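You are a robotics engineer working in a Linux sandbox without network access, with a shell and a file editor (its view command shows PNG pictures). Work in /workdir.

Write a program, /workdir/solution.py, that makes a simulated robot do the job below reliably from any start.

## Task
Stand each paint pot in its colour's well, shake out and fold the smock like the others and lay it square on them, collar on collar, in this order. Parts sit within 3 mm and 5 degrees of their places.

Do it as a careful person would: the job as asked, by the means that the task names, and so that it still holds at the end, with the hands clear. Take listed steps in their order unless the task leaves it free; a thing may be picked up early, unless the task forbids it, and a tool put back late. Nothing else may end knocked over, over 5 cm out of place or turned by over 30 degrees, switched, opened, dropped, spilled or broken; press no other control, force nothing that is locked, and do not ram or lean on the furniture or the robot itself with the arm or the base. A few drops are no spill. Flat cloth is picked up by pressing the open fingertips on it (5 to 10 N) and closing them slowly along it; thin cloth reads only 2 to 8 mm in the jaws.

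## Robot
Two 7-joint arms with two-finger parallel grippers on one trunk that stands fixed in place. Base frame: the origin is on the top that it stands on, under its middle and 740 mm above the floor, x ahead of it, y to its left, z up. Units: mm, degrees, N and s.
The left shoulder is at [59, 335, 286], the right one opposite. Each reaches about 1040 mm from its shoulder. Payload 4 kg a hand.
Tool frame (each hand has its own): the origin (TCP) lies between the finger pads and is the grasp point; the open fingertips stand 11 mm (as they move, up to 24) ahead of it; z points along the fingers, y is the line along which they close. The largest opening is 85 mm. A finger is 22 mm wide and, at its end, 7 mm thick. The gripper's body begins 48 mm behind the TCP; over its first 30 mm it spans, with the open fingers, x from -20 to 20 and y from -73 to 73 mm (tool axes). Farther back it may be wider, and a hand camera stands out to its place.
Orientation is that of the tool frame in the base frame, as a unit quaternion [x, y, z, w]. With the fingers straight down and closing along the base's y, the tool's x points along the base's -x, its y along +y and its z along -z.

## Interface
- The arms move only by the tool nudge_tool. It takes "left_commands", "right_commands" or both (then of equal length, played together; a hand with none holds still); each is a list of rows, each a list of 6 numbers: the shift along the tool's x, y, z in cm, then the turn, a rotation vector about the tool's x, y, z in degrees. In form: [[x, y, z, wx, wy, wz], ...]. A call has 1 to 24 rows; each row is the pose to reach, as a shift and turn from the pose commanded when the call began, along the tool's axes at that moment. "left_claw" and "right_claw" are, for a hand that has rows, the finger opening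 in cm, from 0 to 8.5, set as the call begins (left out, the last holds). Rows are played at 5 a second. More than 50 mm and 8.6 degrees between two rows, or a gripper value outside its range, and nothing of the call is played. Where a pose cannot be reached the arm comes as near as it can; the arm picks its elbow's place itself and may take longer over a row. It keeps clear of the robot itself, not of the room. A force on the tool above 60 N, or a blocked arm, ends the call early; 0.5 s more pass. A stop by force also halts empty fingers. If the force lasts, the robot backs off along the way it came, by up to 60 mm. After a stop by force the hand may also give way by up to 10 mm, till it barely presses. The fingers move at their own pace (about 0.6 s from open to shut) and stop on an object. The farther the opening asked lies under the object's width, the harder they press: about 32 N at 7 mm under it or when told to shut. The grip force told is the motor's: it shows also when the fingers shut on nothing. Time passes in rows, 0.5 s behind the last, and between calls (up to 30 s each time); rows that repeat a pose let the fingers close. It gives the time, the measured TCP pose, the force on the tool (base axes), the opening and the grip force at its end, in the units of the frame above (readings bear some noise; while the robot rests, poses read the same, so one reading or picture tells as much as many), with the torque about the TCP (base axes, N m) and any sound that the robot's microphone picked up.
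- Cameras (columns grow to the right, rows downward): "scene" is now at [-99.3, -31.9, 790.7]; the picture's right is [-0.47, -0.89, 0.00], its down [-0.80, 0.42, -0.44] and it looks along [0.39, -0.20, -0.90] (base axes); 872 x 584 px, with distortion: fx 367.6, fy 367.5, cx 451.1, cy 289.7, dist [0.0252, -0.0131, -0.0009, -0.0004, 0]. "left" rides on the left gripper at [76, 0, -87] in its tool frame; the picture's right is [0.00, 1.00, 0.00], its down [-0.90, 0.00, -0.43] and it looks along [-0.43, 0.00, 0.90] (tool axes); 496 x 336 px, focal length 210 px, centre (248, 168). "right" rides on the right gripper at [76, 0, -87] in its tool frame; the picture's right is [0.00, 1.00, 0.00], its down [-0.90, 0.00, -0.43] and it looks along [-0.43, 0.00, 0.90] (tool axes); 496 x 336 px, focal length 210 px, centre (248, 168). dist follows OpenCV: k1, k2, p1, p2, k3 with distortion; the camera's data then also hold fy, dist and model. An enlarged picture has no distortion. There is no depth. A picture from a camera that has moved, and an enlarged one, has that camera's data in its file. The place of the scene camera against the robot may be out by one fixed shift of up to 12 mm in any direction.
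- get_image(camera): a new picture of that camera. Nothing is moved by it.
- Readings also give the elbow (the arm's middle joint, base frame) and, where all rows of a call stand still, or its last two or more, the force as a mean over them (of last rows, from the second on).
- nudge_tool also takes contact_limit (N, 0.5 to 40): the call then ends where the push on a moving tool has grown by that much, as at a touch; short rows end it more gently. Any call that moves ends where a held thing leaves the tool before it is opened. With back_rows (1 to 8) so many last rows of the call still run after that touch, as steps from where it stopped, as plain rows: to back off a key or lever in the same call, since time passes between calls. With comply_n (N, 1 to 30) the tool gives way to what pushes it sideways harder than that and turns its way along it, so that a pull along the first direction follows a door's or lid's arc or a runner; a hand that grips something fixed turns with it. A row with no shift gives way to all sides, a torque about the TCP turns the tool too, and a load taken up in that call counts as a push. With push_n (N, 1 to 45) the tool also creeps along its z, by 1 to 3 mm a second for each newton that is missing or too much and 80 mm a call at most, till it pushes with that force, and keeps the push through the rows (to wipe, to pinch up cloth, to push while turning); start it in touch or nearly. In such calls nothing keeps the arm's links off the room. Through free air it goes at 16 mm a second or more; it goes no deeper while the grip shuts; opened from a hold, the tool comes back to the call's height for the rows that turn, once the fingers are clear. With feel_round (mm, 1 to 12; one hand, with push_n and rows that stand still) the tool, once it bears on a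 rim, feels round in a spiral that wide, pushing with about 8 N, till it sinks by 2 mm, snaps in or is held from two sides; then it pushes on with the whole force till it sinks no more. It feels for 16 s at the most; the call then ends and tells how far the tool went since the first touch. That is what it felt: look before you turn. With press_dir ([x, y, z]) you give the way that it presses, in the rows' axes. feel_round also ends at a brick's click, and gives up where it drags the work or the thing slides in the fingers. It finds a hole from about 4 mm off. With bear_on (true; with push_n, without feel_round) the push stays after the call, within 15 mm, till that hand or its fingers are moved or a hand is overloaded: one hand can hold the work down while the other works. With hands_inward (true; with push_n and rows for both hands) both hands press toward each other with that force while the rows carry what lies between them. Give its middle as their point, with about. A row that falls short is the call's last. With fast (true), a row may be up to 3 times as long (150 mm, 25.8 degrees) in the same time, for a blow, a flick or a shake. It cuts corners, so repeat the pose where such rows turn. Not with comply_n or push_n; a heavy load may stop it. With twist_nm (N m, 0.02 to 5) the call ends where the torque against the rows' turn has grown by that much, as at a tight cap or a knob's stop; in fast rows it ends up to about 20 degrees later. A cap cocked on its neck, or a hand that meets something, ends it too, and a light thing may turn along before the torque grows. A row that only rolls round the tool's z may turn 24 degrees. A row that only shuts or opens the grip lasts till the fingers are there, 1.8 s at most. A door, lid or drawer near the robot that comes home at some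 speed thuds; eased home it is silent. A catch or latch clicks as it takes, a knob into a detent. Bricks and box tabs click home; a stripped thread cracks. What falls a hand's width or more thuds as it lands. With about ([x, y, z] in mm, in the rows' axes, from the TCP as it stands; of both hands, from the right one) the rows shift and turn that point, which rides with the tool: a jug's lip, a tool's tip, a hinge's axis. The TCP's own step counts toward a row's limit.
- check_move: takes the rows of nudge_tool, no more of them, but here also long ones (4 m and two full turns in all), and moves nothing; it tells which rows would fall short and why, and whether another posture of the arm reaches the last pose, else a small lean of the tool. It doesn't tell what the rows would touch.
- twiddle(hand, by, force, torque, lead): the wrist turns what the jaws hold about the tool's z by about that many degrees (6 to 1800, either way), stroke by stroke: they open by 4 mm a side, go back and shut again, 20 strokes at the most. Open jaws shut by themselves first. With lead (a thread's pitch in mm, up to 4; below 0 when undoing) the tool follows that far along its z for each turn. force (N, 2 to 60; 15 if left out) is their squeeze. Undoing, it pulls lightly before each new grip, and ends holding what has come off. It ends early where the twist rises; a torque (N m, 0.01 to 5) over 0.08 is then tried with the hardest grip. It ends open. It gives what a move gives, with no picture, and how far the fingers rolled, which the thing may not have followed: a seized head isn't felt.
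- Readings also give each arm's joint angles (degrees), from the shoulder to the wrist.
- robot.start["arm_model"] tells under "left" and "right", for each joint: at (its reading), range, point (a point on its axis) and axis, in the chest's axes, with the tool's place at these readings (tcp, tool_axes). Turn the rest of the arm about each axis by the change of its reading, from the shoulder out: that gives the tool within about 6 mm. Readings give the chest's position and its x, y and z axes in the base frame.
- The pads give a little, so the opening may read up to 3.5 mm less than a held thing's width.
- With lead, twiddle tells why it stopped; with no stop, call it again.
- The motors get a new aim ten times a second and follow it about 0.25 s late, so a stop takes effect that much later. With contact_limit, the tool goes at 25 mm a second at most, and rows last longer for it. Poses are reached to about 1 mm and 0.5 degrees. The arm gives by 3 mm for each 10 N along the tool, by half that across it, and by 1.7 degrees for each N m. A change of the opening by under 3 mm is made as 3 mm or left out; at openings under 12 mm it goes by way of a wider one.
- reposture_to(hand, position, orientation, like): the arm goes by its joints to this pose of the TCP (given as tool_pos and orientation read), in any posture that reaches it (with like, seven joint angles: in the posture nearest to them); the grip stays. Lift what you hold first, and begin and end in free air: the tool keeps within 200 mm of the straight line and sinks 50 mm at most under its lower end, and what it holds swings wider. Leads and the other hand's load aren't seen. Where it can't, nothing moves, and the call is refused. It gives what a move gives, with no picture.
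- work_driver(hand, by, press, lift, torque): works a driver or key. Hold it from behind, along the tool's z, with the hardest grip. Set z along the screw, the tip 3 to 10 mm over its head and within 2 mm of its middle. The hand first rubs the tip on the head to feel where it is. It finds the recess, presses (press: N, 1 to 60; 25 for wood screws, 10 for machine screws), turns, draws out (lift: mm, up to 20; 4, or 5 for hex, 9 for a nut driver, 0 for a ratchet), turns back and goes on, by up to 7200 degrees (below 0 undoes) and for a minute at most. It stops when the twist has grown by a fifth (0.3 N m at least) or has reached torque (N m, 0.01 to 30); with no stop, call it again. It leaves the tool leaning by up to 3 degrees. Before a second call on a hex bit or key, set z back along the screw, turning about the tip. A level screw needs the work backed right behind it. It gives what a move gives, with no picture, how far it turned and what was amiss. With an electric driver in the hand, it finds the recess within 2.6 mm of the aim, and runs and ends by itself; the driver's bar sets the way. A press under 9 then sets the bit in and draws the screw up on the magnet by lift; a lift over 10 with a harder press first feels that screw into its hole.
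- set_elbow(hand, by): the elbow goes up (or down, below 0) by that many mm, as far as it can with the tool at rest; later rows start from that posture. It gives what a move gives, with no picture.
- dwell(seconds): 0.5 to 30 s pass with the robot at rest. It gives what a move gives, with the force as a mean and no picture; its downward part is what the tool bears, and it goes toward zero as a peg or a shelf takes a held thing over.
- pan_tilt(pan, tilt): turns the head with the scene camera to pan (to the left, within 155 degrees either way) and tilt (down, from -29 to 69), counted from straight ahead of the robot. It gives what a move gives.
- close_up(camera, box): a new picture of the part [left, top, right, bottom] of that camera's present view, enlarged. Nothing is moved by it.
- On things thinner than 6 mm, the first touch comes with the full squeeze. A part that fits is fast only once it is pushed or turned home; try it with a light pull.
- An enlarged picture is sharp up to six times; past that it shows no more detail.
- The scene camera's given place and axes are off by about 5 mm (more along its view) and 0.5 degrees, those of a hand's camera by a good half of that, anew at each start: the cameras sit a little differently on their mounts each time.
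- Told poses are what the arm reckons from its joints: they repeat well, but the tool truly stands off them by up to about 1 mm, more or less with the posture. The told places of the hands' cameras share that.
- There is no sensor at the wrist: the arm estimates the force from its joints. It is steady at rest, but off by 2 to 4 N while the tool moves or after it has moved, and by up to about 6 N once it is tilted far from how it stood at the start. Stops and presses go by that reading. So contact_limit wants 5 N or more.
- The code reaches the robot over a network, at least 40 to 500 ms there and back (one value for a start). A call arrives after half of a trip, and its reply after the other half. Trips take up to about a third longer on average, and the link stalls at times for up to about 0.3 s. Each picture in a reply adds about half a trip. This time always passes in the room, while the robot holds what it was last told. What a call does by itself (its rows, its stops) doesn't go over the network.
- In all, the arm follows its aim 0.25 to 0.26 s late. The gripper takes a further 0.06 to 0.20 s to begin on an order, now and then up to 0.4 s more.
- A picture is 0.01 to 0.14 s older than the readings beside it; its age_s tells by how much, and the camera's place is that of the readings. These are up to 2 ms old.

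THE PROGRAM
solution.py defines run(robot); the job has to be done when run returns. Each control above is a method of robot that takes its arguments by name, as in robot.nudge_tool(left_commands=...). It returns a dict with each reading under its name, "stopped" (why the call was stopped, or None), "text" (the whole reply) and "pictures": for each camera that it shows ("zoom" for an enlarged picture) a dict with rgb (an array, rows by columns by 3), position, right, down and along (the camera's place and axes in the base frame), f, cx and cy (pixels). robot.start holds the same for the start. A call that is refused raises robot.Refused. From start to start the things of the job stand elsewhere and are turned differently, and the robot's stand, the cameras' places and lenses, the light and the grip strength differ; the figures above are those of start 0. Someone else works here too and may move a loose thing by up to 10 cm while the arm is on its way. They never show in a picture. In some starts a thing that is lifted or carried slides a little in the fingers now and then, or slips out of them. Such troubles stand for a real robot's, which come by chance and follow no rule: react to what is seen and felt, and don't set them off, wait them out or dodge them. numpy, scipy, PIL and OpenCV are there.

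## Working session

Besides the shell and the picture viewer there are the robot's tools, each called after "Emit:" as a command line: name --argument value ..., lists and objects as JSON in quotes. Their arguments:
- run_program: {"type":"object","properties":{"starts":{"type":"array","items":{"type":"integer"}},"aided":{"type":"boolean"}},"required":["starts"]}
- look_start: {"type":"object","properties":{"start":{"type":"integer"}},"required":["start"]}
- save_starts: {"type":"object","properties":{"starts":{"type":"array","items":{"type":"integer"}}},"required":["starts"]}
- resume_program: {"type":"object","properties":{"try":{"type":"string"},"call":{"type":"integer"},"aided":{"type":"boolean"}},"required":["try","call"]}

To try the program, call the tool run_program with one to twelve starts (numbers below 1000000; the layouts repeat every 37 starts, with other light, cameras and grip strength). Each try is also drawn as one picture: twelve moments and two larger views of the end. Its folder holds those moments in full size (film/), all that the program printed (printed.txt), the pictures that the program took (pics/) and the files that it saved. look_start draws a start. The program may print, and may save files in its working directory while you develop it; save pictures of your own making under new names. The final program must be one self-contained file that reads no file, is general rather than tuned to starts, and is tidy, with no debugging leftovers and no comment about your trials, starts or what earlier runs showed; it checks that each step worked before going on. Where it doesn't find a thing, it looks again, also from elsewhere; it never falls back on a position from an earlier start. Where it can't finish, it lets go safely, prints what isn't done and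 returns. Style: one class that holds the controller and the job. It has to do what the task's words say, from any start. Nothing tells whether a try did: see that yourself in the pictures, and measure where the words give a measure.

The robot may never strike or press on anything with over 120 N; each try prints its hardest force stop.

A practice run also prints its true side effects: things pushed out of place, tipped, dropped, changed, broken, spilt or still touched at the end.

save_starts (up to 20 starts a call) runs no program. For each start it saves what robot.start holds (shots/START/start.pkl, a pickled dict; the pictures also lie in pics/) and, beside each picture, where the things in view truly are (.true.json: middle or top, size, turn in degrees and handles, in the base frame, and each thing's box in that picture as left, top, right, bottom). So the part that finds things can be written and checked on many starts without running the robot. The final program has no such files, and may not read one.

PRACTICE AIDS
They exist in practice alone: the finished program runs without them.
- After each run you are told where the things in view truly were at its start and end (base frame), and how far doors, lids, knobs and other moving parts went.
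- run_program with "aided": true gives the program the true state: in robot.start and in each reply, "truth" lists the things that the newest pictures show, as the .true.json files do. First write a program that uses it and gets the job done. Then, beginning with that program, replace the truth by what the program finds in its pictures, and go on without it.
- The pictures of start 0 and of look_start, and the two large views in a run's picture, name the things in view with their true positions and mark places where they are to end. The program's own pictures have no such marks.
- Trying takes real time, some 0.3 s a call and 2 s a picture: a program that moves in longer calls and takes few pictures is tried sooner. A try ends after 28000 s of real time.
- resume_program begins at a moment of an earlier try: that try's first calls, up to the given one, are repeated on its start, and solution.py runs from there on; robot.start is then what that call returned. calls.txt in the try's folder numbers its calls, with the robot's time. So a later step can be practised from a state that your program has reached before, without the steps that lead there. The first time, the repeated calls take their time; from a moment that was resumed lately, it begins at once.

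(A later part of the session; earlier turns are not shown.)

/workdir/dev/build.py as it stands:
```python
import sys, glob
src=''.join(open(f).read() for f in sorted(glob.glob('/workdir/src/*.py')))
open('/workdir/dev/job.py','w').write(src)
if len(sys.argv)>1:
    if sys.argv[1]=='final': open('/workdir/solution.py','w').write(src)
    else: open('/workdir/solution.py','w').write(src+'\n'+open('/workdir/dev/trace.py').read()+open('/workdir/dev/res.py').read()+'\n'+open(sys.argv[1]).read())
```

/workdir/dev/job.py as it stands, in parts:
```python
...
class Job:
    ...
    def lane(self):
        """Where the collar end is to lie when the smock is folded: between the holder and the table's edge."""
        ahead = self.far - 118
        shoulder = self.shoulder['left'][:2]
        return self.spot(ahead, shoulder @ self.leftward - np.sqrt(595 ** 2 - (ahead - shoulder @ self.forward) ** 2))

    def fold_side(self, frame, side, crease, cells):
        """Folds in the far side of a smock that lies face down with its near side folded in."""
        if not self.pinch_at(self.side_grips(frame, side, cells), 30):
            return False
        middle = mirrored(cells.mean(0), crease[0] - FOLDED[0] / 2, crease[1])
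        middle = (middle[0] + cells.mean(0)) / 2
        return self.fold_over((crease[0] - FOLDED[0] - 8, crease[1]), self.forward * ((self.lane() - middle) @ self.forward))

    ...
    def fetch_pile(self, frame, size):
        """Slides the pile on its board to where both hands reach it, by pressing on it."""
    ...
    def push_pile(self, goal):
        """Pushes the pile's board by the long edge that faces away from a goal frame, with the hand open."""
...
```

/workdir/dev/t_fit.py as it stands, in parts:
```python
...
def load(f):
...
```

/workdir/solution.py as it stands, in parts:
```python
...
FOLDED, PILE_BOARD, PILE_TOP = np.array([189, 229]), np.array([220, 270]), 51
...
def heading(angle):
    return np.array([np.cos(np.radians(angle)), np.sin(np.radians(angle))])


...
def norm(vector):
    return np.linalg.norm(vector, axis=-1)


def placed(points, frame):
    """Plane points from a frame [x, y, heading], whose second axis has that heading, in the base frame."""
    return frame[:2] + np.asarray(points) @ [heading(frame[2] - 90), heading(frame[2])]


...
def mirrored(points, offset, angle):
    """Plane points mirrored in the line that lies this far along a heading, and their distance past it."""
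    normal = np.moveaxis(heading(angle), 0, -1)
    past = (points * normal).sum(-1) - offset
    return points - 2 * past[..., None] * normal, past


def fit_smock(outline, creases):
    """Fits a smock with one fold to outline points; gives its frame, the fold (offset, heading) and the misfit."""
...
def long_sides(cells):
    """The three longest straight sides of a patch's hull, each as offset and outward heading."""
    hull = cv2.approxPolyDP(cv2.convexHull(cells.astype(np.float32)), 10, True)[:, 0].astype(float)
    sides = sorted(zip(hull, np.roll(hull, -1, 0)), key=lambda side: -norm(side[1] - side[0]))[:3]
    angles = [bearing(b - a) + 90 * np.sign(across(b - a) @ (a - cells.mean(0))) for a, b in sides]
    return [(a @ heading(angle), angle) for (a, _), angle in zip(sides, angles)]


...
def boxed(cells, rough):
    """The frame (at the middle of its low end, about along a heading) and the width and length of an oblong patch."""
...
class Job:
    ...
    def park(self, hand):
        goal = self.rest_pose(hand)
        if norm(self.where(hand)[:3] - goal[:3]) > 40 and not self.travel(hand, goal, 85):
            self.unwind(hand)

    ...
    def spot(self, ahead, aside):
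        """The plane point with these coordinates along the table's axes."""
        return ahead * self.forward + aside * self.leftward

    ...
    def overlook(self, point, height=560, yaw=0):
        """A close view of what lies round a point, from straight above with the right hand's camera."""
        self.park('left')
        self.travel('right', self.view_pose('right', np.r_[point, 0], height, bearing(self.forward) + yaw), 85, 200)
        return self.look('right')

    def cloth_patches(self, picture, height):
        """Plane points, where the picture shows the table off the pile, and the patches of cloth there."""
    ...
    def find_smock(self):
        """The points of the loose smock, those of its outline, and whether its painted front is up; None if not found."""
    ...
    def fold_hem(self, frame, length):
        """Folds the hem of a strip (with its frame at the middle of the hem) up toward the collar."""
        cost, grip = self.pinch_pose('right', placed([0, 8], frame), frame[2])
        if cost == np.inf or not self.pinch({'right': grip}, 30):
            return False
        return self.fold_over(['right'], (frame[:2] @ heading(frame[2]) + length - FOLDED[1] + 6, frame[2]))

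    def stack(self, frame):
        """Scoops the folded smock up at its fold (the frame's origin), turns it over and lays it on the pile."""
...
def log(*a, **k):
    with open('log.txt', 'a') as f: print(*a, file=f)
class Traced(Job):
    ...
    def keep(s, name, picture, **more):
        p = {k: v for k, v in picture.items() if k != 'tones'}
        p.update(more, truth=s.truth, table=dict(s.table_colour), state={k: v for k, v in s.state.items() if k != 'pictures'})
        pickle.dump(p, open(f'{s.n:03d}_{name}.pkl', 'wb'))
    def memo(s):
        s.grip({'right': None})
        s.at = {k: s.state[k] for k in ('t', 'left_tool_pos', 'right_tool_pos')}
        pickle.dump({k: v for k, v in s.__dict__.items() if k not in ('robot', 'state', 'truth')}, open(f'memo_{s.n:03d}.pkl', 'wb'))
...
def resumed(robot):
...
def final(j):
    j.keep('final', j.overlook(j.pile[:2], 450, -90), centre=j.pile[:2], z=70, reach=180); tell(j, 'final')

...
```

```bash
cd /workdir; cat > dev/f1.py <<'EOF'
def tell(j, what):
    t = [t for t in j.truth or [] if 'smock' in t['name']]
    log('TRUTH', what, [{k: v for k, v in x.items() if k not in ('box', 'handles')} for x in t])
def repile(j):
    picture = j.overlook(j.pile[:2], yaw=-90)
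    old, j.pile = j.pile, None
    points, _, patches = j.cloth_patches(picture, PILE_TOP)
    j.pile = old
    j.keep('pile', picture, centre=old[:2], z=51, reach=250)
    patch = min(patches, key=lambda p: norm(points[p].mean(0) - old[:2]))
    middle, size, angle = cv2.minAreaRect(points[patch].astype(np.float32))
    log('NOTE repile', middle, size, angle, old)
    j.pile = np.r_[middle, old[2] + (angle - old[2] + 45) % 90 - 45]
def side_stage(j):
    cells, outline, front = j.find_smock(); tell(j, 'look')
    frame, crease, misfit = fit_smock(outline, long_sides(cells))
    side = min((1, -1), key=lambda s: mirrored(placed([[160 * s, 0], [190 * s, 338]], frame), *crease)[1].max())
    log('NOTE fit', frame, np.array(crease), misfit, front, len(cells) * 9 / 100)
    print('side', j.fold_side(frame, side, crease, cells))
    j.frame = frame
    j.smock = j.spot(j.lane() @ j.forward, cells.mean(0) @ j.leftward)
    j.memo()
def hem_stage(j):
    cells = j.find_smock()[0]; tell(j, 'strip')
    frame, size = boxed(cells, j.frame[2]); log('NOTE strip', frame, size, j.lane())
    print('hem', j.fold_hem(frame, size))
    j.smock = j.lane() - 110 * heading(frame[2]); j.frame = frame
    j.memo()
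def fetch_stage(j):
    cells = j.find_smock()[0]; tell(j, 'pack')
    frame, size = boxed(cells, j.frame[2]); log('NOTE pack', frame, size)
    j.home = j.pile
    j.fetch_pile(frame, size); repile(j); tell(j, 'fetched')
    j.memo()
def stack_stage(j):
    cells = j.find_smock()[0]; tell(j, 'pack')
    frame, size = boxed(cells, j.frame[2]); log('NOTE pack', frame, size)
    print('stack', j.stack(frame, size)); final(j)
    j.memo()
def back_stage(j):
    j.park('left'); j.push_pile(j.home); final(j)
def run(robot):
    j = resumed(robot)
    side_stage(j); hem_stage(j); fetch_stage(j); stack_stage(j); back_stage(j)
EOF
python dev/build.py dev/f1.py; python -c "import ast;ast.parse(open('solution.py').read())"; python - <<'EOF'
import pickle
m=pickle.load(open('/workdir/runs/031_start1/memo_202.pkl','rb'))
print({k:v for k,v in m.items() if k not in('table_colour','mount_error','wells')})
EOF
sed -n 198,205p runs/031_start1/calls.txt
```

```text
{'shoulder': {'left': array([ 59.9, 330. , 285.7]), 'right': array([  59.9, -330. ,  285.7])}, 'handed': {'left': np.float64(-1.0), 'right': np.float64(1.0)}, 'scene_shift': array([ 7.66212952, -5.73788932,  0.        ]), 'last_hand': 'right', 'lid_width': 38.0, 'forward': array([ 0.99999048, -0.00436331]), 'leftward': array([0.00436331, 0.99999048]), 'far': np.float64(576.1870927630482), 'left': np.float64(531.8783336016571), 'pots': {}, 'seated': {'red', 'blue', 'black', 'green', 'orange'}, 'pile': array([ 388.34460449, -704.00738525,  181.97493398]), 'smock': array([ 349.72742737, -328.36478818]), 'blocked': [], 'n': 202, 'at': {'t': 348.9, 'left_tool_pos': [474.1, 379.1, 354.9], 'right_tool_pos': [340.9, -334.3, 466.7]}}
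198 338.1 s nudge_tool
199 342.8 s nudge_tool
200 347.7 s nudge_tool
201 347.9 s get_image
202 348.9 s nudge_tool
203 355.8 s nudge_tool
204 357.1 s nudge_tool
205 358.6 s nudge_tool
```

Emit:
resume_program --try "031_start1" --call 202 --aided true

```text
start 1: the program ran to its end; ended at 498 s after 65 calls; force stops 0; side effects: pile board was pushed out of place; picture: runs/038_start1/film.png
truly, at the start (base frame, mm): paint pot middle [446.0, 179.0, 23.0], turned -34.0 degrees; paint pot middle [496.0, -13.0, 32.0], turned -17.0 degrees; paint pot middle [415.0, -53.0, 32.0], turned 100.0 degrees; paint pot middle [506.0, 94.0, 32.0], turned -109.0 degrees; paint pot middle [385.0, 17.0, 32.0], turned -74.0 degrees; yellow painting smock middle [110.0, -748.0, 32.0], its own corners (two of the hem, then the upper outer ends) [[105.0, -827.0, 1.0], [105.0, -754.0, 1.0], [214.0, -711.0, 1.0], [27.0, -793.0, 1.0]], the middle of its top edge [142.0, -668.0, 5.0], 21% lying open; folded smock middle [384.0, -702.0, 40.0], turned 95.0 degrees; pots board middle [370.0, 15.0, 5.0], turned 90.0 degrees; folded smock middle [371.0, -709.0, 19.0], turned 92.0 degrees; beech pot holder middle [288.0, 15.0, 18.0], turned 90.0 degrees; smock board middle [379.0, -707.0, 5.0], turned 93.0 degrees
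truly, at the end (base frame, mm): paint pot middle [258.0, -44.0, 40.0], turned -34.0 degrees; paint pot middle [259.0, 15.0, 40.0], turned 13.0 degrees; paint pot middle [258.0, 73.0, 40.0], turned 100.0 degrees; paint pot middle [318.0, -43.0, 40.0], turned -109.0 degrees; paint pot middle [318.0, 73.0, 40.0], turned -59.0 degrees; yellow painting smock middle [455.0, 1.0, 21.0], its own corners (two of the hem, then the upper outer ends) [[431.0, -109.0, 5.0], [490.0, -107.0, 13.0], [520.0, -43.0, 18.0], [472.0, -9.0, 16.0]], the middle of its top edge [447.0, -100.0, 3.0], 27% lying open; folded smock middle [373.0, -687.0, 31.0], turned 94.0 degrees; folded smock middle [361.0, -689.0, 10.0], turned 93.0 degrees; smock board middle [392.0, -887.0, 5.0], turned 97.0 degrees
side True
hem True
stack False
```

View /workdir/runs/038_start1/film.png

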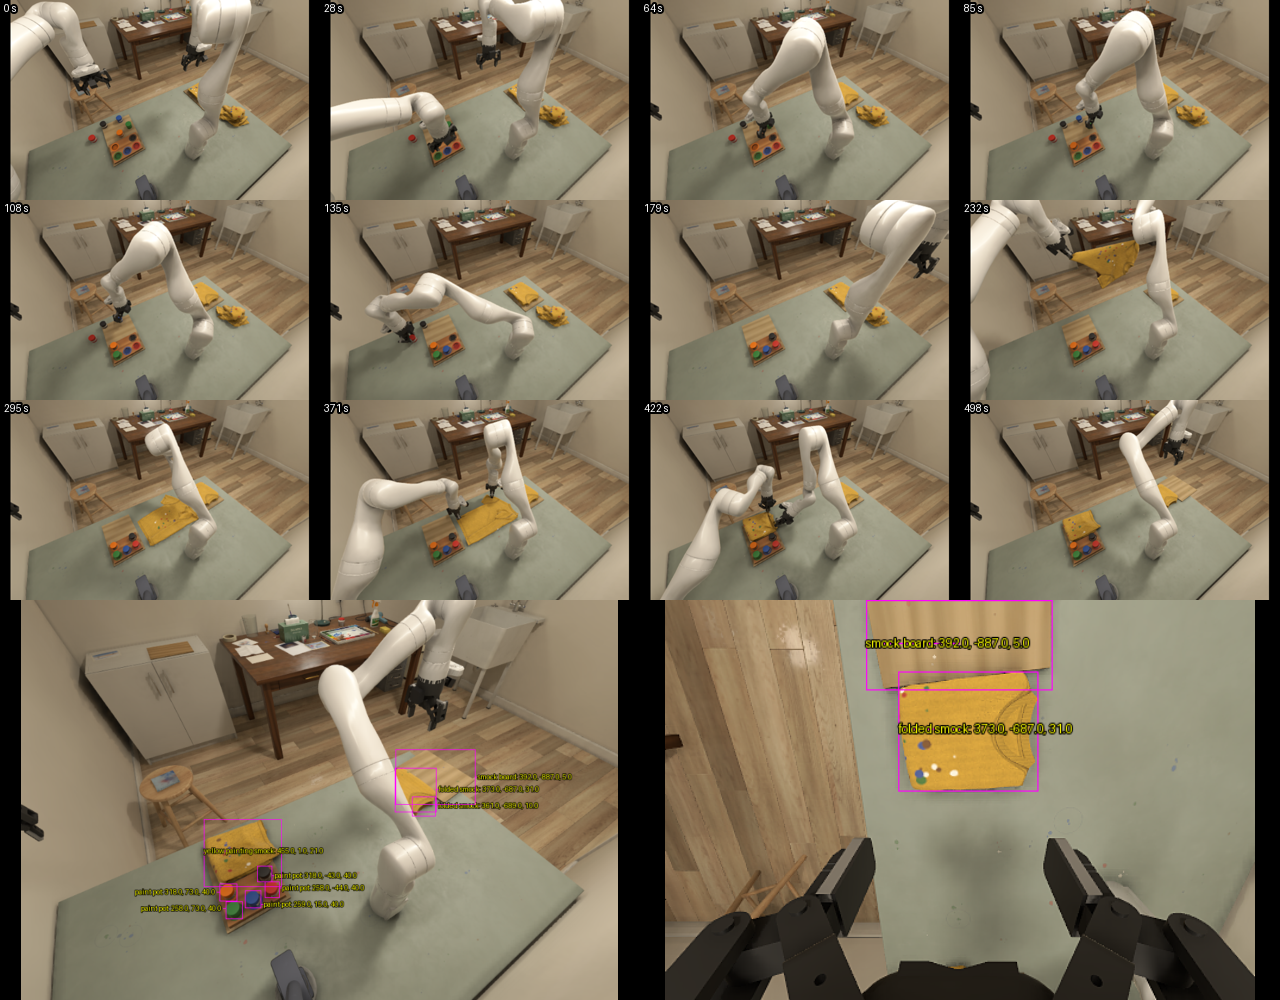

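```bash
cd /workdir; ls runs/038_start1; cut -c1-260 runs/038_start1/log.txt; cd dev; python show.py 4 1800 '038_start1/*'
```

```text
205_smock.pkl
211_pull.pkl
213_over.pkl
220_smock.pkl
227_pull.pkl
230_over.pkl
236_smock.pkl
246_pile.pkl
250_smock.pkl
256_final.pkl
267_final.pkl
calls.txt
film
film.png
log.txt
memo_216.pkl
memo_233.pkl
memo_247.pkl
memo_257.pkl
pics
printed.txt
solution.py
MEMO (np.float64(0.4181540550352078), '/workdir/runs/031_start1/memo_202.pkl')
[203] reposture_to  real=1.5/644 t=351.6  hand=right
      R n=0 [ 472.5 -404.   331.   -10.2    0.1   -0.1] w=85.3 F=[0.1, 0.2, -0.2] q=[-10, 14, 0, 81, 0, 85, 0]
[204] nudge_tool  real=1.4/646 t=354.1  right_claw=8.5
      R n=5 [ 325.7 -329.   442.2   -0.5    4.9    0.2] w=85.3 F=[-1.2, 0.7, -0.1] q=[-6, -9, -4, 86, -1, 99, 1]
[205] get_image right real=0.7/647
NOTE paint 0
TRUTH look [{'name': 'yellow painting smock', 'centre': [333.0, -341.0, 5.0], 'corners': [[545.0, -443.0, 7.0], [462.0, -119.0, 9.0], [217.0, -112.0, 13.0], [250.0, -550.0, 3.0]], 'top_z': 30.0, 'own_corners': [[262.0, -115.0, 11.0], [462.0, -119.0, 9.0], [545
NOTE fit [ 301.6 -120.6  270. ] [-211.3 -178.6] 3.3587896899795915 False 1083.87
NOTE pinch {'left': array([ 448.4, -131.5,    7. ,  270. ,   -0. ,   -0. ]), 'right': array([ 501.6, -462.5,    7. ,  235. ,   -0. ,   -0. ])}
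[206] reposture_to  real=1.7/649 t=357.6  hand=right
      R n=0 [ 472.9 -404.9  329.9  -10.     0.4    0.1] w=85.3 F=[-0.2, 0.7, -0.7] q=[-10, 14, 1, 81, 0, 84, 1]
[207] nudge_tool  real=5.5/654 t=363.9  left_claw=3.0 right_claw=3.0
      L n=20 [ 450.5 -129.5    5.5  -89.8    0.1    0.2] w=30.4 F=[0.8, 1.0, -0.1] q=[44, 57, -12, 69, 12, 55, 32]
      R n=20 [ 498.7 -462.7    7.2 -125.2   -0.3   -0. ] w=30.4 F=[-1.6, 1.0, -0.1] q=[-5, 43, 18, 104, -20, 37, -90]
[208] nudge_tool  real=3.9/658 t=365.2  push_n=7
      L n=3 [ 451.1 -130.     2.   -89.8   -0.     0.2] w=30.7 F=[-0.3, 2.8, 7.0] q=[44, 57, -12, 69, 12, 55, 32]
      R n=3 [ 499.4 -463.3    1.5 -125.2   -0.4    0. ] w=30.7 F=[-1.9, 1.3, 7.3] q=[-5, 43, 18, 104, -20, 36, -90]
[209] nudge_tool  real=23.5/682 t=371.1  left_claw=0.0 right_claw=0.0 push_n=7
      L n=2 [ 450.2 -131.8    2.7  -90.     0.    -0. ] w=3.1 F=[0.1, -0.2, 6.1] q=[44, 57, -12, 69, 12, 55, 32]
      R n=2 [ 498.8 -462.4    2.4 -125.1   -0.1   -0.1] w=4.7 F=[-2.6, 2.1, 7.2] q=[-5, 43, 18, 104, -20, 36, -90]
[210] nudge_tool  real=9.7/691 t=373.3  
      L n=7 [ 593.6 -129.6   30.5  -90.1    1.5   -1. ] w=3.1 F=[0.7, -0.1, 0.3] q=[38, 69, -12, 36, 12, 74, 45]
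      R n=7 [ 641.9 -463.3   31.5 -125.2   -0.4    0. ] w=3.1 F=[-1.6, 1.7, -0.4] q=[-3, 54, 21, 71, -20, 59, -99]
[211] get_image scene real=2.3/694
[212] nudge_tool  real=15.0/709 t=377.0  
      L n=11 [ 515.7 -134.9   18.8  -89.5   34.8    1.1] w=3.1 F=[-0.3, 1.0, -0.8] q=[71, 55, 19, 87, 35, 28, -2]
      R n=11 [ 484.1 -467.3   18.3 -125.1   35.2    0.8] w=3.1 F=[0.4, -0.3, -0.5] q=[-64, 52, -45, 139, -21, -32, -63]
[213] get_image scene real=2.6/711
[214] nudge_tool  real=5.4/717 t=378.7  left_claw=3.0 right_claw=3.0
      L n=2 [ 515.8 -135.4   18.9  -89.7   35.1    0.7] w=29.9 F=[-0.4, 0.4, -1.0] q=[72, 55, 19, 87, 35, 27, -3]
      R n=2 [ 484.2 -467.2   18.1 -125.    35.1    0.8] w=29.9 F=[0.6, -0.5, -0.2] q=[-63, 52, -45, 139, -21, -32, -63]
[215] nudge_tool  real=5.6/722 t=380.7  
      L n=6 [ 475.7 -136.6  128.7  -89.7   35.     0.7] w=29.9 F=[-1.5, 0.7, 0.2] q=[74, 42, 16, 88, 33, 40, 3]
      R n=6 [ 444.1 -468.1  127.9 -125.1   33.2    1.4] w=29.9 F=[-0.8, 0.8, -0.5] q=[-77, 25, -52, 138, -28, -2, -64]
[216] nudge_tool  real=0.5/723 t=381.6  
      R n=1 [ 444.2 -468.1  127.6 -125.1   33.2    1.4] w=29.9 F=[-1.0, 0.7, -0.5] q=[-77, 25, -52, 138, -28, -2, -64]
[217] nudge_tool  real=2.0/725 t=385.3  left_claw=8.5
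      L n=14 [475.4 380.2 330.5   6.9   0.1   0.1] w=85.3 F=[0.3, -0.7, 0.6] q=[19, 16, 35, 82, -9, 85, 9]
[218] set_elbow  real=2.6/727 t=390.4  hand=right by=250
      R n=0 [ 444.1 -468.   127.8 -125.1   33.2    1.4] w=29.9 F=[0.8, 0.1, -0.3] q=[-61, 19, -30, 138, 80, -10, -173]
[219] nudge_tool  real=3.2/731 t=396.3  right_claw=8.5
      R n=19 [ 430.5 -329.2  443.5   -0.2    5.2    0.3] w=85.3 F=[-0.2, 0.6, -0.1] q=[-53, 32, -105, 71, 38, 110, -38]
[220] get_image right real=0.6/731
NOTE paint 0
TRUTH strip [{'name': 'yellow painting smock', 'centre': [463.0, -343.0, 8.0], 'corners': [[551.0, -526.0, 11.0], [550.0, -116.0, 3.0], [372.0, -113.0, 13.0], [403.0, -551.0, 3.0]], 'top_z': 38.0, 'own_corners': [[422.0, -116.0, 8.0], [495.0, -123.0, 11.0], [5
NOTE strip [ 462.4 -117.9  270. ] [184.4 429. ] [ 457.7 -112.5]
NOTE pinch {'left': array([ 537.6, -125.9,   14. ,  360. ,   -8. ,    0. ]), 'right': array([ 387.2, -125.9,   14. ,  360. ,   16. ,   -0. ])}
[221] set_elbow  real=1.3/733 t=399.1  hand=right by=250
      R n=0 [ 431.  -329.4  443.    -0.5    5.2    0.1] w=85.3 F=[-1.0, 0.5, -0.5] q=[-48, 11, -61, 71, 10, 99, -10]
[222] nudge_tool  real=6.6/739 t=404.7  left_claw=3.0 right_claw=3.0
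      L n=17 [ 537.6 -126.2   13.5   -0.1   -8.1   -0.2] w=29.9 F=[0.9, 0.6, 0.2] q=[47, 70, 21, 38, -25, 81, -32]
      R n=17 [ 387.3 -126.6   14.2    0.2   16.     0. ] w=29.6 F=[-1.0, 0.7, -0.4] q=[28, 35, -18, 131, 83, 20, -121]
[223] nudge_tool  real=5.5/745 t=406.1  push_n=7
      L n=3 [ 536.9 -125.7    6.    -0.1   -8.1   -0.2] w=29.6 F=[0.6, 0.6, 3.3] q=[47, 70, 20, 39, -25, 80, -32]
      R n=3 [ 389.1 -126.9    7.2    0.2   16.     0. ] w=29.6 F=[-0.2, 0.7, 0.6] q=[28, 36, -17, 131, 86, 20, -124]
[224] nudge_tool  real=6.6/751 t=407.4  push_n=7
      L n=3 [ 536.7 -125.7    4.9   -0.1   -7.9   -0.3] w=29.9 F=[0.9, 1.5, 6.2] q=[47, 70, 20, 40, -25, 79, -32]
      R n=3 [ 389.9 -126.9    5.4    0.2   16.1   -0.1] w=29.9 F=[-1.5, -0.2, 8.0] q=[28, 36, -16, 131, 88, 20, -126]
[225] nudge_tool  real=8.6/760 t=408.9  left_claw=0.0 right_claw=0.0 push_n=7
      L n=2 [ 537.2 -127.5    5.2   -0.2   -7.9    0. ] w=2.9 F=[1.8, -1.8, 6.7] q=[47, 70, 21, 38, -25, 80, -32]
      R n=2 [ 389.9 -127.4    6.1    0.2   15.7   -0.1] w=3.1 F=[-1.6, -1.5, 6.7] q=[28, 36, -17, 131, 86, 20, -124]
[226] nudge_tool  real=30.8/791 t=413.6  
      L n=16 [530.9 307.9  31.8   0.1 -10.6  -0.9] w=2.3 F=[1.5, 0.2, 1.5] q=[14, 47, 21, 88, -19, 59, 13]
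      R n=16 [388.6 307.1  34.4   0.2   9.8   4.8] w=3.1 F=[-0.3, 0.5, 0.4] q=[54, 68, -37, 48, 46, 67, -85]
[227] get_image scene real=3.3/794
[228] nudge_tool  real=46.5/841 t=420.7  
      L n=24 [534.1 -76.2  39.2   0.9  -4.6  13.2] w=2.3 F=[0.9, 0.7, 0.7] q=[48, 68, 16, 37, -8, 88, -40]
      R n=24 [387.5 -76.3  39.    4.4  11.1  41.2] w=3.1 F=[0.2, 1.4, 0.1] q=[1, 42, -8, 140, 63, -38, -64]
[229] nudge_tool  real=5.8/847 t=421.8  
      L n=1 [534.1 -89.2  26.8   1.3  -4.3  11.7] w=2.3 F=[0.5, 0.2, 0.6] q=[48, 69, 16, 36, -9, 86, -41]
      R n=1 [387.2 -89.6  26.7   4.   11.2  44.1] w=3.1 F=[0.8, 0.8, -0.3] q=[-3, 48, -7, 140, 66, -43, -60]
[230] get_image scene real=2.1/849
[231] nudge_tool  real=6.1/855 t=423.4  left_claw=3.0 right_claw=3.0
      L n=2 [534.1 -89.3  26.8   1.3  -4.1  11.7] w=30.4 F=[0.7, 0.1, 0.4] q=[48, 69, 16, 36, -9, 86, -41]
      R n=2 [387.2 -89.4  25.7   4.   11.1  44.1] w=29.9 F=[-0.1, 0.5, -0.8] q=[-3, 48, -7, 140, 65, -43, -60]
[232] nudge_tool  real=7.9/863 t=425.4  
      L n=6 [ 534.4 -129.4  136.6    1.6    1.1    5.2] w=30.4 F=[1.6, 0.8, 0.7] q=[50, 60, 16, 35, -9, 88, -43]
      R n=6 [ 386.3 -129.9  136.3    4.1   11.6   44.4] w=29.9 F=[0.0, 1.8, -0.8] q=[-13, 25, -8, 138, 100, -43, -96]
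[233] nudge_tool  real=0.9/864 t=426.3  
      R n=1 [ 386.3 -129.8  136.1    4.1   11.5   44.5] w=29.9 F=[0.0, 1.8, -0.8] q=[-14, 25, -8, 138, 100, -43, -96]
[234] nudge_tool  real=2.1/866 t=430.4  left_claw=8.5
      L n=13 [477.6 379.1 329.5   6.7   0.1  -0.1] w=84.8 F=[2.2, 0.5, 0.1] q=[11, 15, 25, 81, -6, 85, 7]
[235] nudge_tool  real=3.1/869 t=435.9  right_claw=8.5
      R n=9 [423.7 -21.2 407.6   0.7   6.4   6.6] w=85.3 F=[-1.0, 0.2, -1.3] q=[81, 47, 115, 68, 120, -117, -176]
   SHORT {'right': array([431.7,  -2.4, 442.8,  -0.2,   5. ,  -0. ])}
[236] get_image right real=0.7/870
NOTE paint 151
TRUTH pack [{'name': 'yellow painting smock', 'centre': [455.0, 1.0, 21.0], 'corners': [[544.0, -111.0, 15.0], [547.0, 94.0, 28.0], [361.0, 87.0, 18.0], [371.0, -120.0, 17.0]], 'top_z': 49.0, 'own_corners': [[431.0, -109.0, 5.0], [490.0, -107.0, 13.0], [520.0,
NOTE pack [453.2 109.6 270. ] [190.6 228. ]
[237] set_elbow  real=0.6/870 t=437.2  hand=right by=250
      R n=0 [423.7 -21.2 407.5   0.7   6.3   6.7] w=85.3 F=[-0.9, 0.1, -1.1] q=[81, 47, 115, 68, 120, -117, -176]
[238] nudge_tool  real=2.4/873 t=441.8  right_claw=8.5
      R n=18 [ 389.4 -705.7   92.     1.9    0.1   -0.1] w=85.3 F=[-1.2, 1.1, -0.2] q=[-13, 52, 66, 93, 129, -70, -88]
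[239] nudge_tool  real=0.8/874 t=443.3  
      R n=4 [ 388.5 -703.7   39.6    1.9    0.    -0.1] w=85.3 F=[-0.7, 1.9, 0.1] q=[-14, 56, 63, 96, 125, -64, -85]
[240] nudge_tool  real=1.6/875 t=444.6  push_n=14
      R n=3 [ 388.9 -703.7   32.     1.9    0.1    0. ] w=85.5 F=[0.2, 0.9, 6.9] q=[-14, 57, 62, 96, 124, -64, -84]
[241] nudge_tool  real=2.3/878 t=445.9  push_n=14
      R n=3 [ 388.8 -704.    30.9    1.9    0.1    0. ] w=85.5 F=[-0.7, 2.2, 13.4] q=[-14, 57, 62, 96, 124, -63, -84]
[242] nudge_tool  real=7.4/885 t=451.2  push_n=14
      R n=23 [ 360.1 -257.6   20.9   -0.3   -0.1   -1.6] w=85.5 F=[-0.6, -6.0, 15.4] q=[59, 45, 65, 132, 118, -44, -129]
[243] nudge_tool  real=1.2/886 t=452.5  
      R n=3 [ 358.  -254.9  106.9   -0.    -0.1    0.1] w=85.3 F=[-0.2, 1.7, 0.2] q=[69, 35, 80, 128, 136, -54, -142]
[244] set_elbow  real=1.2/887 t=454.8  hand=right by=250
      R n=0 [ 358.9 -255.3  106.9    0.    -0.2   -0. ] w=85.3 F=[-1.5, 2.0, -0.7] q=[48, 19, 44, 127, 160, -40, -171]
[245] nudge_tool  real=1.6/889 t=457.8  right_claw=8.5
      R n=16 [ 359.2 -239.5  334.3  -50.2    0.    -2.7] w=85.3 F=[-0.1, 1.6, 0.0] q=[70, 56, 134, 98, 138, -118, -175]
   SHORT {'right': array([ 360.4, -227. ,  442.8,  -90.2,   -0. ,   -5. ])}
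[246] get_image right real=0.5/890
NOTE repile (361.05072021484375, -316.4637451171875) (255.0, 207.0) 90.0 [ 360.2 -253.   179.8]
TRUTH fetched [{'name': 'yellow painting smock', 'centre': [455.0, 1.0, 21.0], 'corners': [[544.0, -111.0, 15.0], [547.0, 94.0, 28.0], [361.0, 87.0, 18.0], [371.0, -120.0, 17.0]], 'top_z': 49.0, 'own_corners': [[431.0, -109.0, 5.0], [490.0, -107.0, 13.0], [520
[247] nudge_tool  real=0.6/890 t=459.0  
      R n=1 [ 359.1 -239.6  334.4  -50.2    0.1   -2.8] w=85.3 F=[-0.2, 1.5, 0.0] q=[70, 56, 134, 98, 138, -118, -175]
[248] set_elbow  real=0.5/891 t=460.0  hand=right by=250
      R n=0 [ 359.1 -239.6  334.4  -50.2    0.1   -2.8] w=85.3 F=[-0.2, 1.6, 0.0] q=[70, 56, 134, 98, 138, -118, -175]
[249] nudge_tool  real=0.5/891 t=460.9  right_claw=8.5
      R n=7 [ 361.4 -233.2  337.6  -48.3    0.1   -2.8] w=85.3 F=[-0.8, 1.1, 0.2] q=[71, 56, 133, 96, 138, -118, -175]
   SHORT {'right': array([427.7,   1.1, 442.8,  -0.2,   5. ,  -0. ])}
[250] get_image right real=0.5/892
NOTE paint 120
TRUTH pack [{'name': 'yellow painting smock', 'centre': [455.0, 1.0, 21.0], 'corners': [[544.0, -111.0, 15.0], [547.0, 94.0, 28.0], [361.0, 87.0, 18.0], [371.0, -120.0, 17.0]], 'top_z': 49.0, 'own_corners': [[431.0, -109.0, 5.0], [490.0, -107.0, 13.0], [520.0,
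NOTE pack [459.5 104.6 270. ] [187.5 219. ]
NOTE pinch {'left': array([536.2,  96.6,  24. , 360. , -24. ,   0. ]), 'right': array([382.7,  96.6,  24. , 360. ,   0. ,  -0. ])}
[251] set_elbow  real=0.6/892 t=462.3  hand=right by=250
      R n=0 [ 361.4 -233.2  337.6  -48.3    0.3   -2.8] w=85.3 F=[-0.8, 1.1, 0.2] q=[71, 56, 133, 97, 138, -118, -175]
[252] nudge_tool  real=2.1/895 t=465.8  left_claw=4.5 right_claw=4.5
      L n=13 [522.8 160.7 174.6   1.2 -17.9  -1.7] w=44.7 F=[1.6, 0.6, 1.0] q=[24, 44, 18, 65, -17, 90, -8]
      R n=13 [374.7 -15.1 198.9 -15.8   1.3   1.6] w=45.2 F=[-0.2, -0.6, -0.9] q=[86, 75, 122, 97, 109, -117, -176]
   SHORT {'left': array([536.2,  96.6,  24. , 360. , -24. ,   0. ]), 'right': array([382.7,  96.6,  24. , 360. ,   0. ,  -0. ])}
[253] nudge_tool  real=1.2/896 t=468.1  left_claw=8.5
      L n=7 [477.2 380.1 330.1   6.8  -0.5  -0.1] w=84.8 F=[2.0, 0.5, 0.5] q=[11, 16, 25, 81, -6, 86, 7]
[254] set_elbow  real=1.0/897 t=469.1  hand=right by=250
      R n=0 [374.8 -15.2 198.8 -15.8   1.3   1.6] w=45.2 F=[-0.1, -0.7, -0.9] q=[86, 75, 122, 97, 109, -117, -176]
[255] nudge_tool  real=0.8/898 t=470.5  right_claw=8.5
      R n=10 [374.5 -25.8 203.2 -17.8   1.3   1.5] w=85.3 F=[-0.1, 1.0, -0.4] q=[85, 74, 122, 98, 110, -117, -176]
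   SHORT {'right': array([ 361.2, -282.6,  332.8,  -90.2,   -0. ,   -5. ])}
[256] get_image right real=0.6/898
TRUTH final [{'name': 'yellow painting smock', 'centre': [455.0, 1.0, 21.0], 'corners': [[544.0, -111.0, 15.0], [547.0, 94.0, 28.0], [361.0, 87.0, 18.0], [371.0, -120.0, 17.0]], 'top_z': 49.0, 'own_corners': [[431.0, -109.0, 5.0], [490.0, -107.0, 13.0], [520.0
[257] nudge_tool  real=0.5/899 t=471.8  
      R n=1 [374.5 -25.8 203.1 -17.8   1.3   1.5] w=85.3 F=[-0.1, 1.0, -0.4] q=[85, 74, 122, 98, 110, -117, -176]
[258] set_elbow  real=0.5/899 t=472.8  hand=right by=250
      R n=0 [374.5 -25.8 203.1 -17.8   1.3   1.5] w=85.3 F=[-0.1, 1.0, -0.4] q=[85, 74, 122, 98, 110, -117, -176]
[259] nudge_tool  real=2.1/901 t=476.9  right_claw=8.5
      R n=17 [ 360.9 -176.   119.    89.8   -0.2   -7.8] w=85.3 F=[-0.6, 1.4, 0.0] q=[86, 52, 91, 118, 133, -71, -66]
[260] nudge_tool  real=1.4/903 t=479.0  
      R n=7 [ 362.4 -175.    -1.3   90.3    0.    -8.4] w=86.8 F=[-2.8, 3.5, 23.3] q=[80, 63, 76, 124, 114, -60, -57]
[261] nudge_tool  real=6.7/909 t=484.5  
      R n=24 [ 380.8 -531.8  -14.6   91.6    0.3   -6.8] w=87.9 F=[-0.8, 11.5, 13.4] q=[18, 63, 73, 125, 103, -55, 12]
[262] nudge_tool  real=2.0/911 t=485.8  
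      R n=3 [ 383.3 -586.3  -12.4   92.1    0.3   -8.3] w=86.8 F=[-1.2, 4.9, 4.5] q=[11, 64, 73, 120, 104, -55, 15]
[263] nudge_tool  real=1.9/913 t=487.7  
      R n=6 [ 383.4 -552.7  169.    92.1    0.6   -8.6] w=85.3 F=[-0.9, 0.7, -0.8] q=[27, 48, 96, 113, 132, -70, -3]
[264] set_elbow  real=1.2/915 t=490.2  hand=right by=250
      R n=0 [ 383.3 -553.2  169.1   92.1    0.4   -8.5] w=85.3 F=[-1.5, 0.8, 0.2] q=[14, 22, 56, 113, 165, -50, -39]
[265] nudge_tool  real=3.4/918 t=495.7  right_claw=8.5
      R n=24 [ 387.9 -665.5  327.2  -82.9    0.2   -5.2] w=85.3 F=[-1.5, 0.9, 0.2] q=[2, 47, 102, 78, 132, -102, -175]
[266] nudge_tool  real=1.4/919 t=497.4  right_claw=8.5
      R n=1 [ 387.9 -669.3  333.7  -89.9    0.2   -5. ] w=85.3 F=[-1.0, 0.6, 0.2] q=[-3, 56, 116, 76, 121, -114, -175]
[267] get_image right real=0.5/920
TRUTH final [{'name': 'yellow painting smock', 'centre': [455.0, 1.0, 21.0], 'corners': [[544.0, -111.0, 15.0], [547.0, 94.0, 28.0], [361.0, 87.0, 18.0], [371.0, -120.0, 17.0]], 'top_z': 49.0, 'own_corners': [[431.0, -109.0, 5.0], [490.0, -107.0, 13.0], [520.0
```

View /workdir/dev/v.jpg

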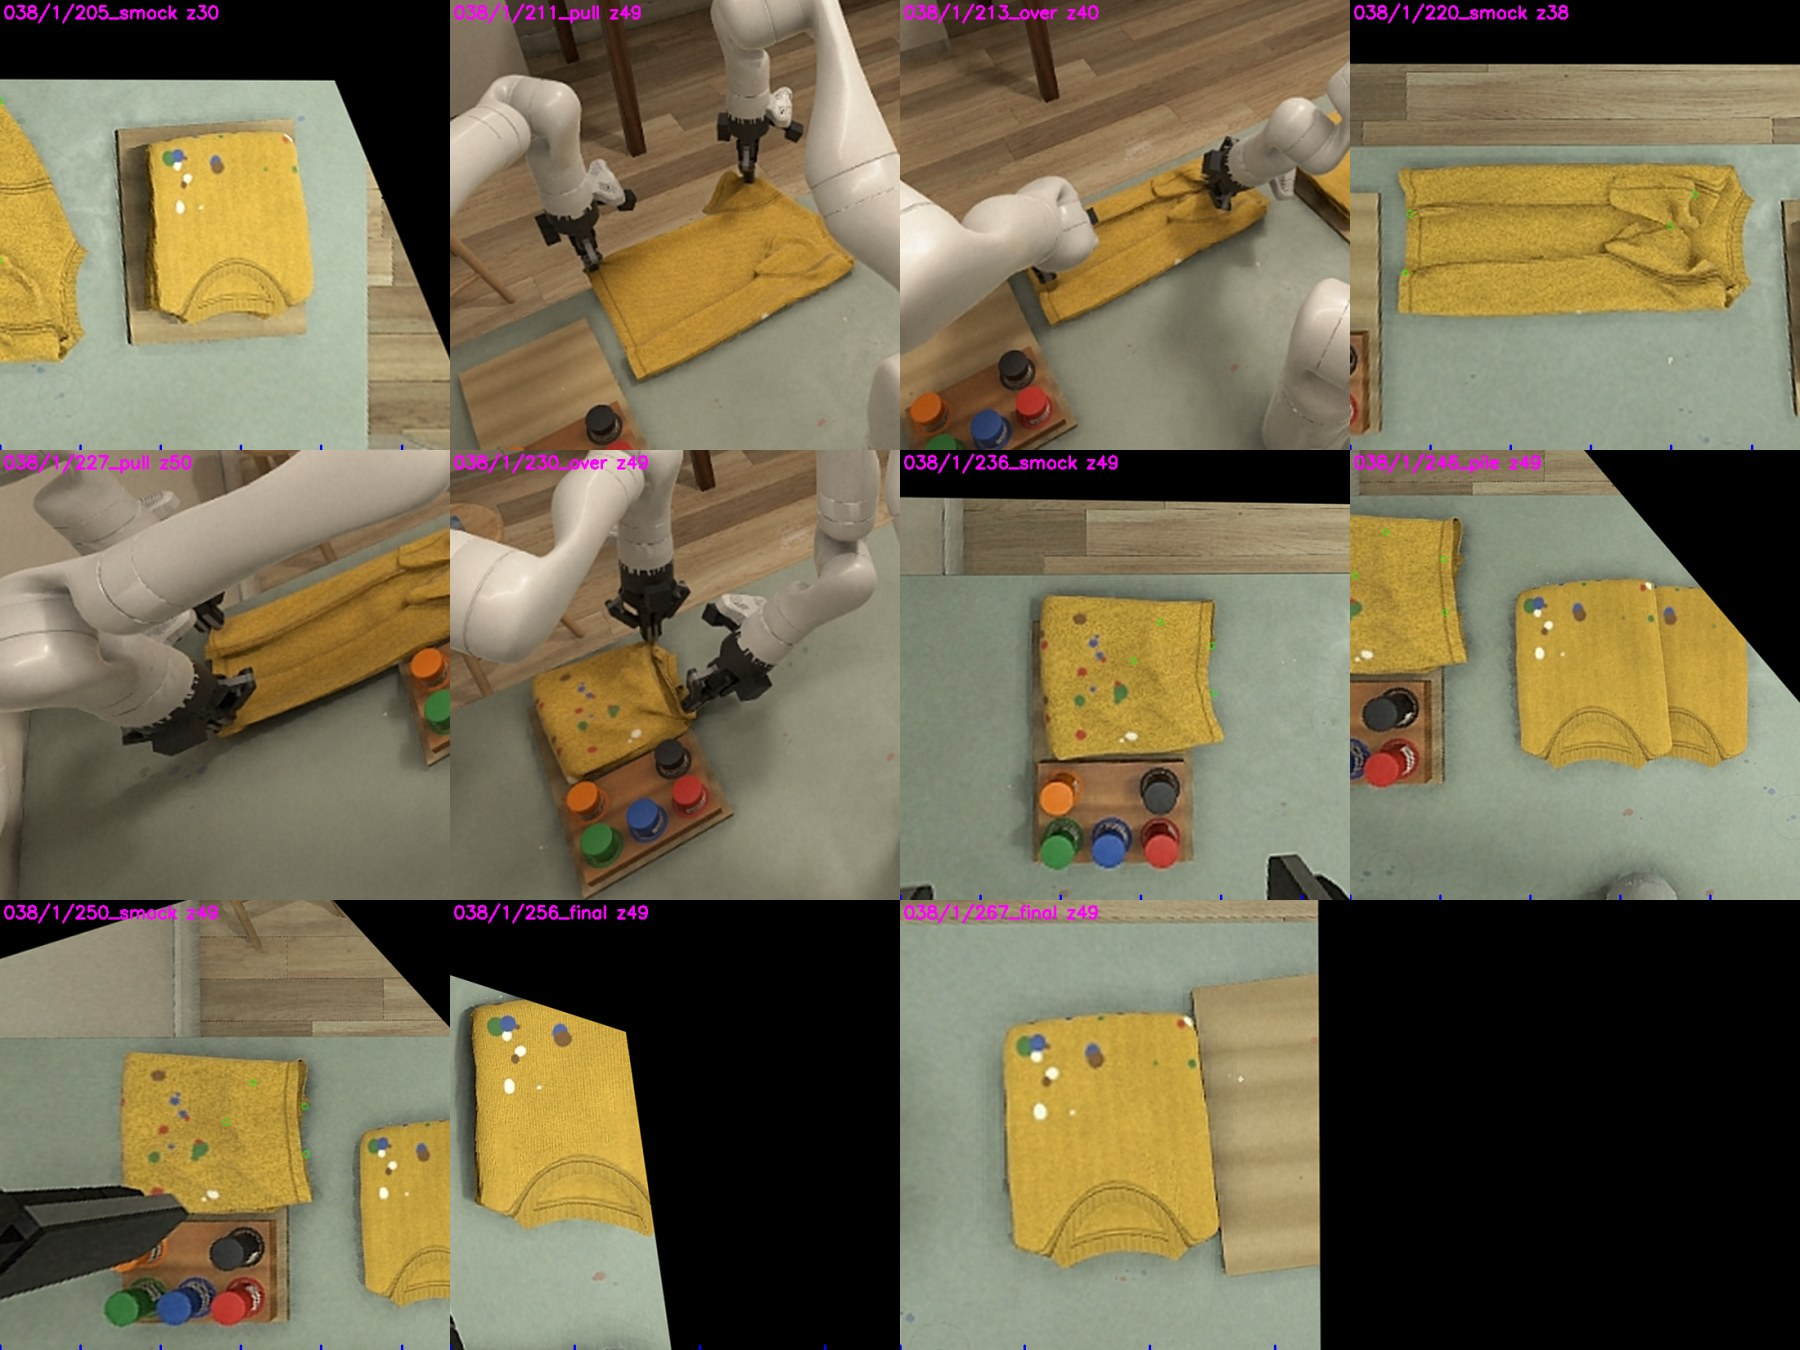

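```bash
cd /workdir; grep TRUTH runs/038_start1/log.txt | cut -c1-1500
```

```text
TRUTH look [{'name': 'yellow painting smock', 'centre': [333.0, -341.0, 5.0], 'corners': [[545.0, -443.0, 7.0], [462.0, -119.0, 9.0], [217.0, -112.0, 13.0], [250.0, -550.0, 3.0]], 'top_z': 30.0, 'own_corners': [[262.0, -115.0, 11.0], [462.0, -119.0, 9.0], [545.0, -443.0, 7.0], [347.0, -439.0, 12.0]], 'lies_open': 0.74, 'neck': [306.0, -539.0, 2.0]}]
TRUTH strip [{'name': 'yellow painting smock', 'centre': [463.0, -343.0, 8.0], 'corners': [[551.0, -526.0, 11.0], [550.0, -116.0, 3.0], [372.0, -113.0, 13.0], [403.0, -551.0, 3.0]], 'top_z': 38.0, 'own_corners': [[422.0, -116.0, 8.0], [495.0, -123.0, 11.0], [518.0, -477.0, 16.0], [478.0, -446.0, 7.0]], 'lies_open': 0.52, 'neck': [459.0, -541.0, 2.0]}]
TRUTH pack [{'name': 'yellow painting smock', 'centre': [455.0, 1.0, 21.0], 'corners': [[544.0, -111.0, 15.0], [547.0, 94.0, 28.0], [361.0, 87.0, 18.0], [371.0, -120.0, 17.0]], 'top_z': 49.0, 'own_corners': [[431.0, -109.0, 5.0], [490.0, -107.0, 13.0], [520.0, -43.0, 18.0], [472.0, -9.0, 16.0]], 'lies_open': 0.27, 'neck': [447.0, -100.0, 3.0]}]
TRUTH fetched [{'name': 'yellow painting smock', 'centre': [455.0, 1.0, 21.0], 'corners': [[544.0, -111.0, 15.0], [547.0, 94.0, 28.0], [361.0, 87.0, 18.0], [371.0, -120.0, 17.0]], 'top_z': 49.0, 'own_corners': [[431.0, -109.0, 5.0], [490.0, -107.0, 13.0], [520.0, -43.0, 18.0], [472.0, -9.0, 16.0]], 'lies_open': 0.27, 'neck': [447.0, -100.0, 3.0]}, {'name': 'folded smock', 'centre': [355.0, -268.0, 29.0], 'size': [189.0, 229.0, 21.0], 'yaw': 93.0, 'tilt': 11, 'foot_top_z': [-2.0, 59.0]}, {'name': 'folded smock', 'centre': [345.0, -367.0, 10.0], 'size': [189.0, 229.0, 21.0], 'yaw': 88.0, 'tilt': 0, 'foot_top_z': [-2.0, 22.0]}]
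TRUTH pack [{'name': 'yellow painting smock', 'centre': [455.0, 1.0, 21.0], 'corners': [[544.0, -111.0, 15.0], [547.0, 94.0, 28.0], [361.0, 87.0, 18.0], [371.0, -120.0, 17.0]], 'top_z': 49.0, 'own_corners': [[431.0, -109.0, 5.0], [490.0, -107.0, 13.0], [520.0, -43.0, 18.0], [472.0, -9.0, 16.0]], 'lies_open': 0.27, 'neck': [447.0, -100.0, 3.0]}, {'name': 'folded smock', 'centre': [355.0, -268.0, 29.0], 'size': [189.0, 229.0, 21.0], 'yaw': 93.0, 'tilt': 11, 'foot_top_z': [-2.0, 59.0]}, {'name': 'folded smock', 'centre': [345.0, -367.0, 10.0], 'size': [189.0, 229.0, 21.0], 'yaw': 88.0, 'tilt': 0, 'foot_top_z': [-2.0, 22.0]}]
TRUTH final [{'name': 'yellow painting smock', 'centre': [455.0, 1.0, 21.0], 'corners': [[544.0, -111.0, 15.0], [547.0, 94.0, 28.0], [361.0, 87.0, 18.0], [371.0, -120.0, 17.0]], 'top_z': 49.0, 'own_corners': [[431.0, -109.0, 5.0], [490.0, -107.0, 13.0], [520.0, -43.0, 18.0], [472.0, -9.0, 16.0]], 'lies_open': 0.27, 'neck': [447.0, -100.0, 3.0]}, {'name': 'folded smock', 'centre': [355.0, -268.0, 29.0], 'size': [189.0, 229.0, 21.0], 'yaw': 93.0, 'tilt': 11, 'foot_top_z': [-2.0, 59.0]}, {'name': 'folded smock', 'centre': [345.0, -367.0, 10.0], 'size': [189.0, 229.0, 21.0], 'yaw': 88.0, 'tilt': 0, 'foot_top_z': [-2.0, 22.0]}]
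TRUTH final [{'name': 'yellow painting smock', 'centre': [455.0, 1.0, 21.0], 'corners': [[544.0, -111.0, 15.0], [547.0, 94.0, 28.0], [361.0, 87.0, 18.0], [371.0, -120.0, 17.0]], 'top_z': 49.0, 'own_corners': [[431.0, -109.0, 5.0], [490.0, -107.0, 13.0], [520.0, -43.0, 18.0], [472.0, -9.0, 16.0]], 'lies_open': 0.27, 'neck': [447.0, -100.0, 3.0]}, {'name': 'folded smock', 'centre': [373.0, -687.0, 31.0], 'size': [189.0, 229.0, 21.0], 'yaw': 94.0, 'tilt': 0, 'foot_top_z': [21.0, 42.0]}, {'name': 'folded smock', 'centre': [361.0, -689.0, 10.0], 'size': [189.0, 229.0, 21.0], 'yaw': 93.0, 'tilt': 0, 'foot_top_z': [-2.0, 22.0]}, {'name': 'smock board', 'centre': [392.0, -887.0, 5.0], 'size': [220.0, 270.0, 9.0], 'yaw': 97.0, 'tilt': 0, 'foot_top_z': [0.0, 9.0]}]
```

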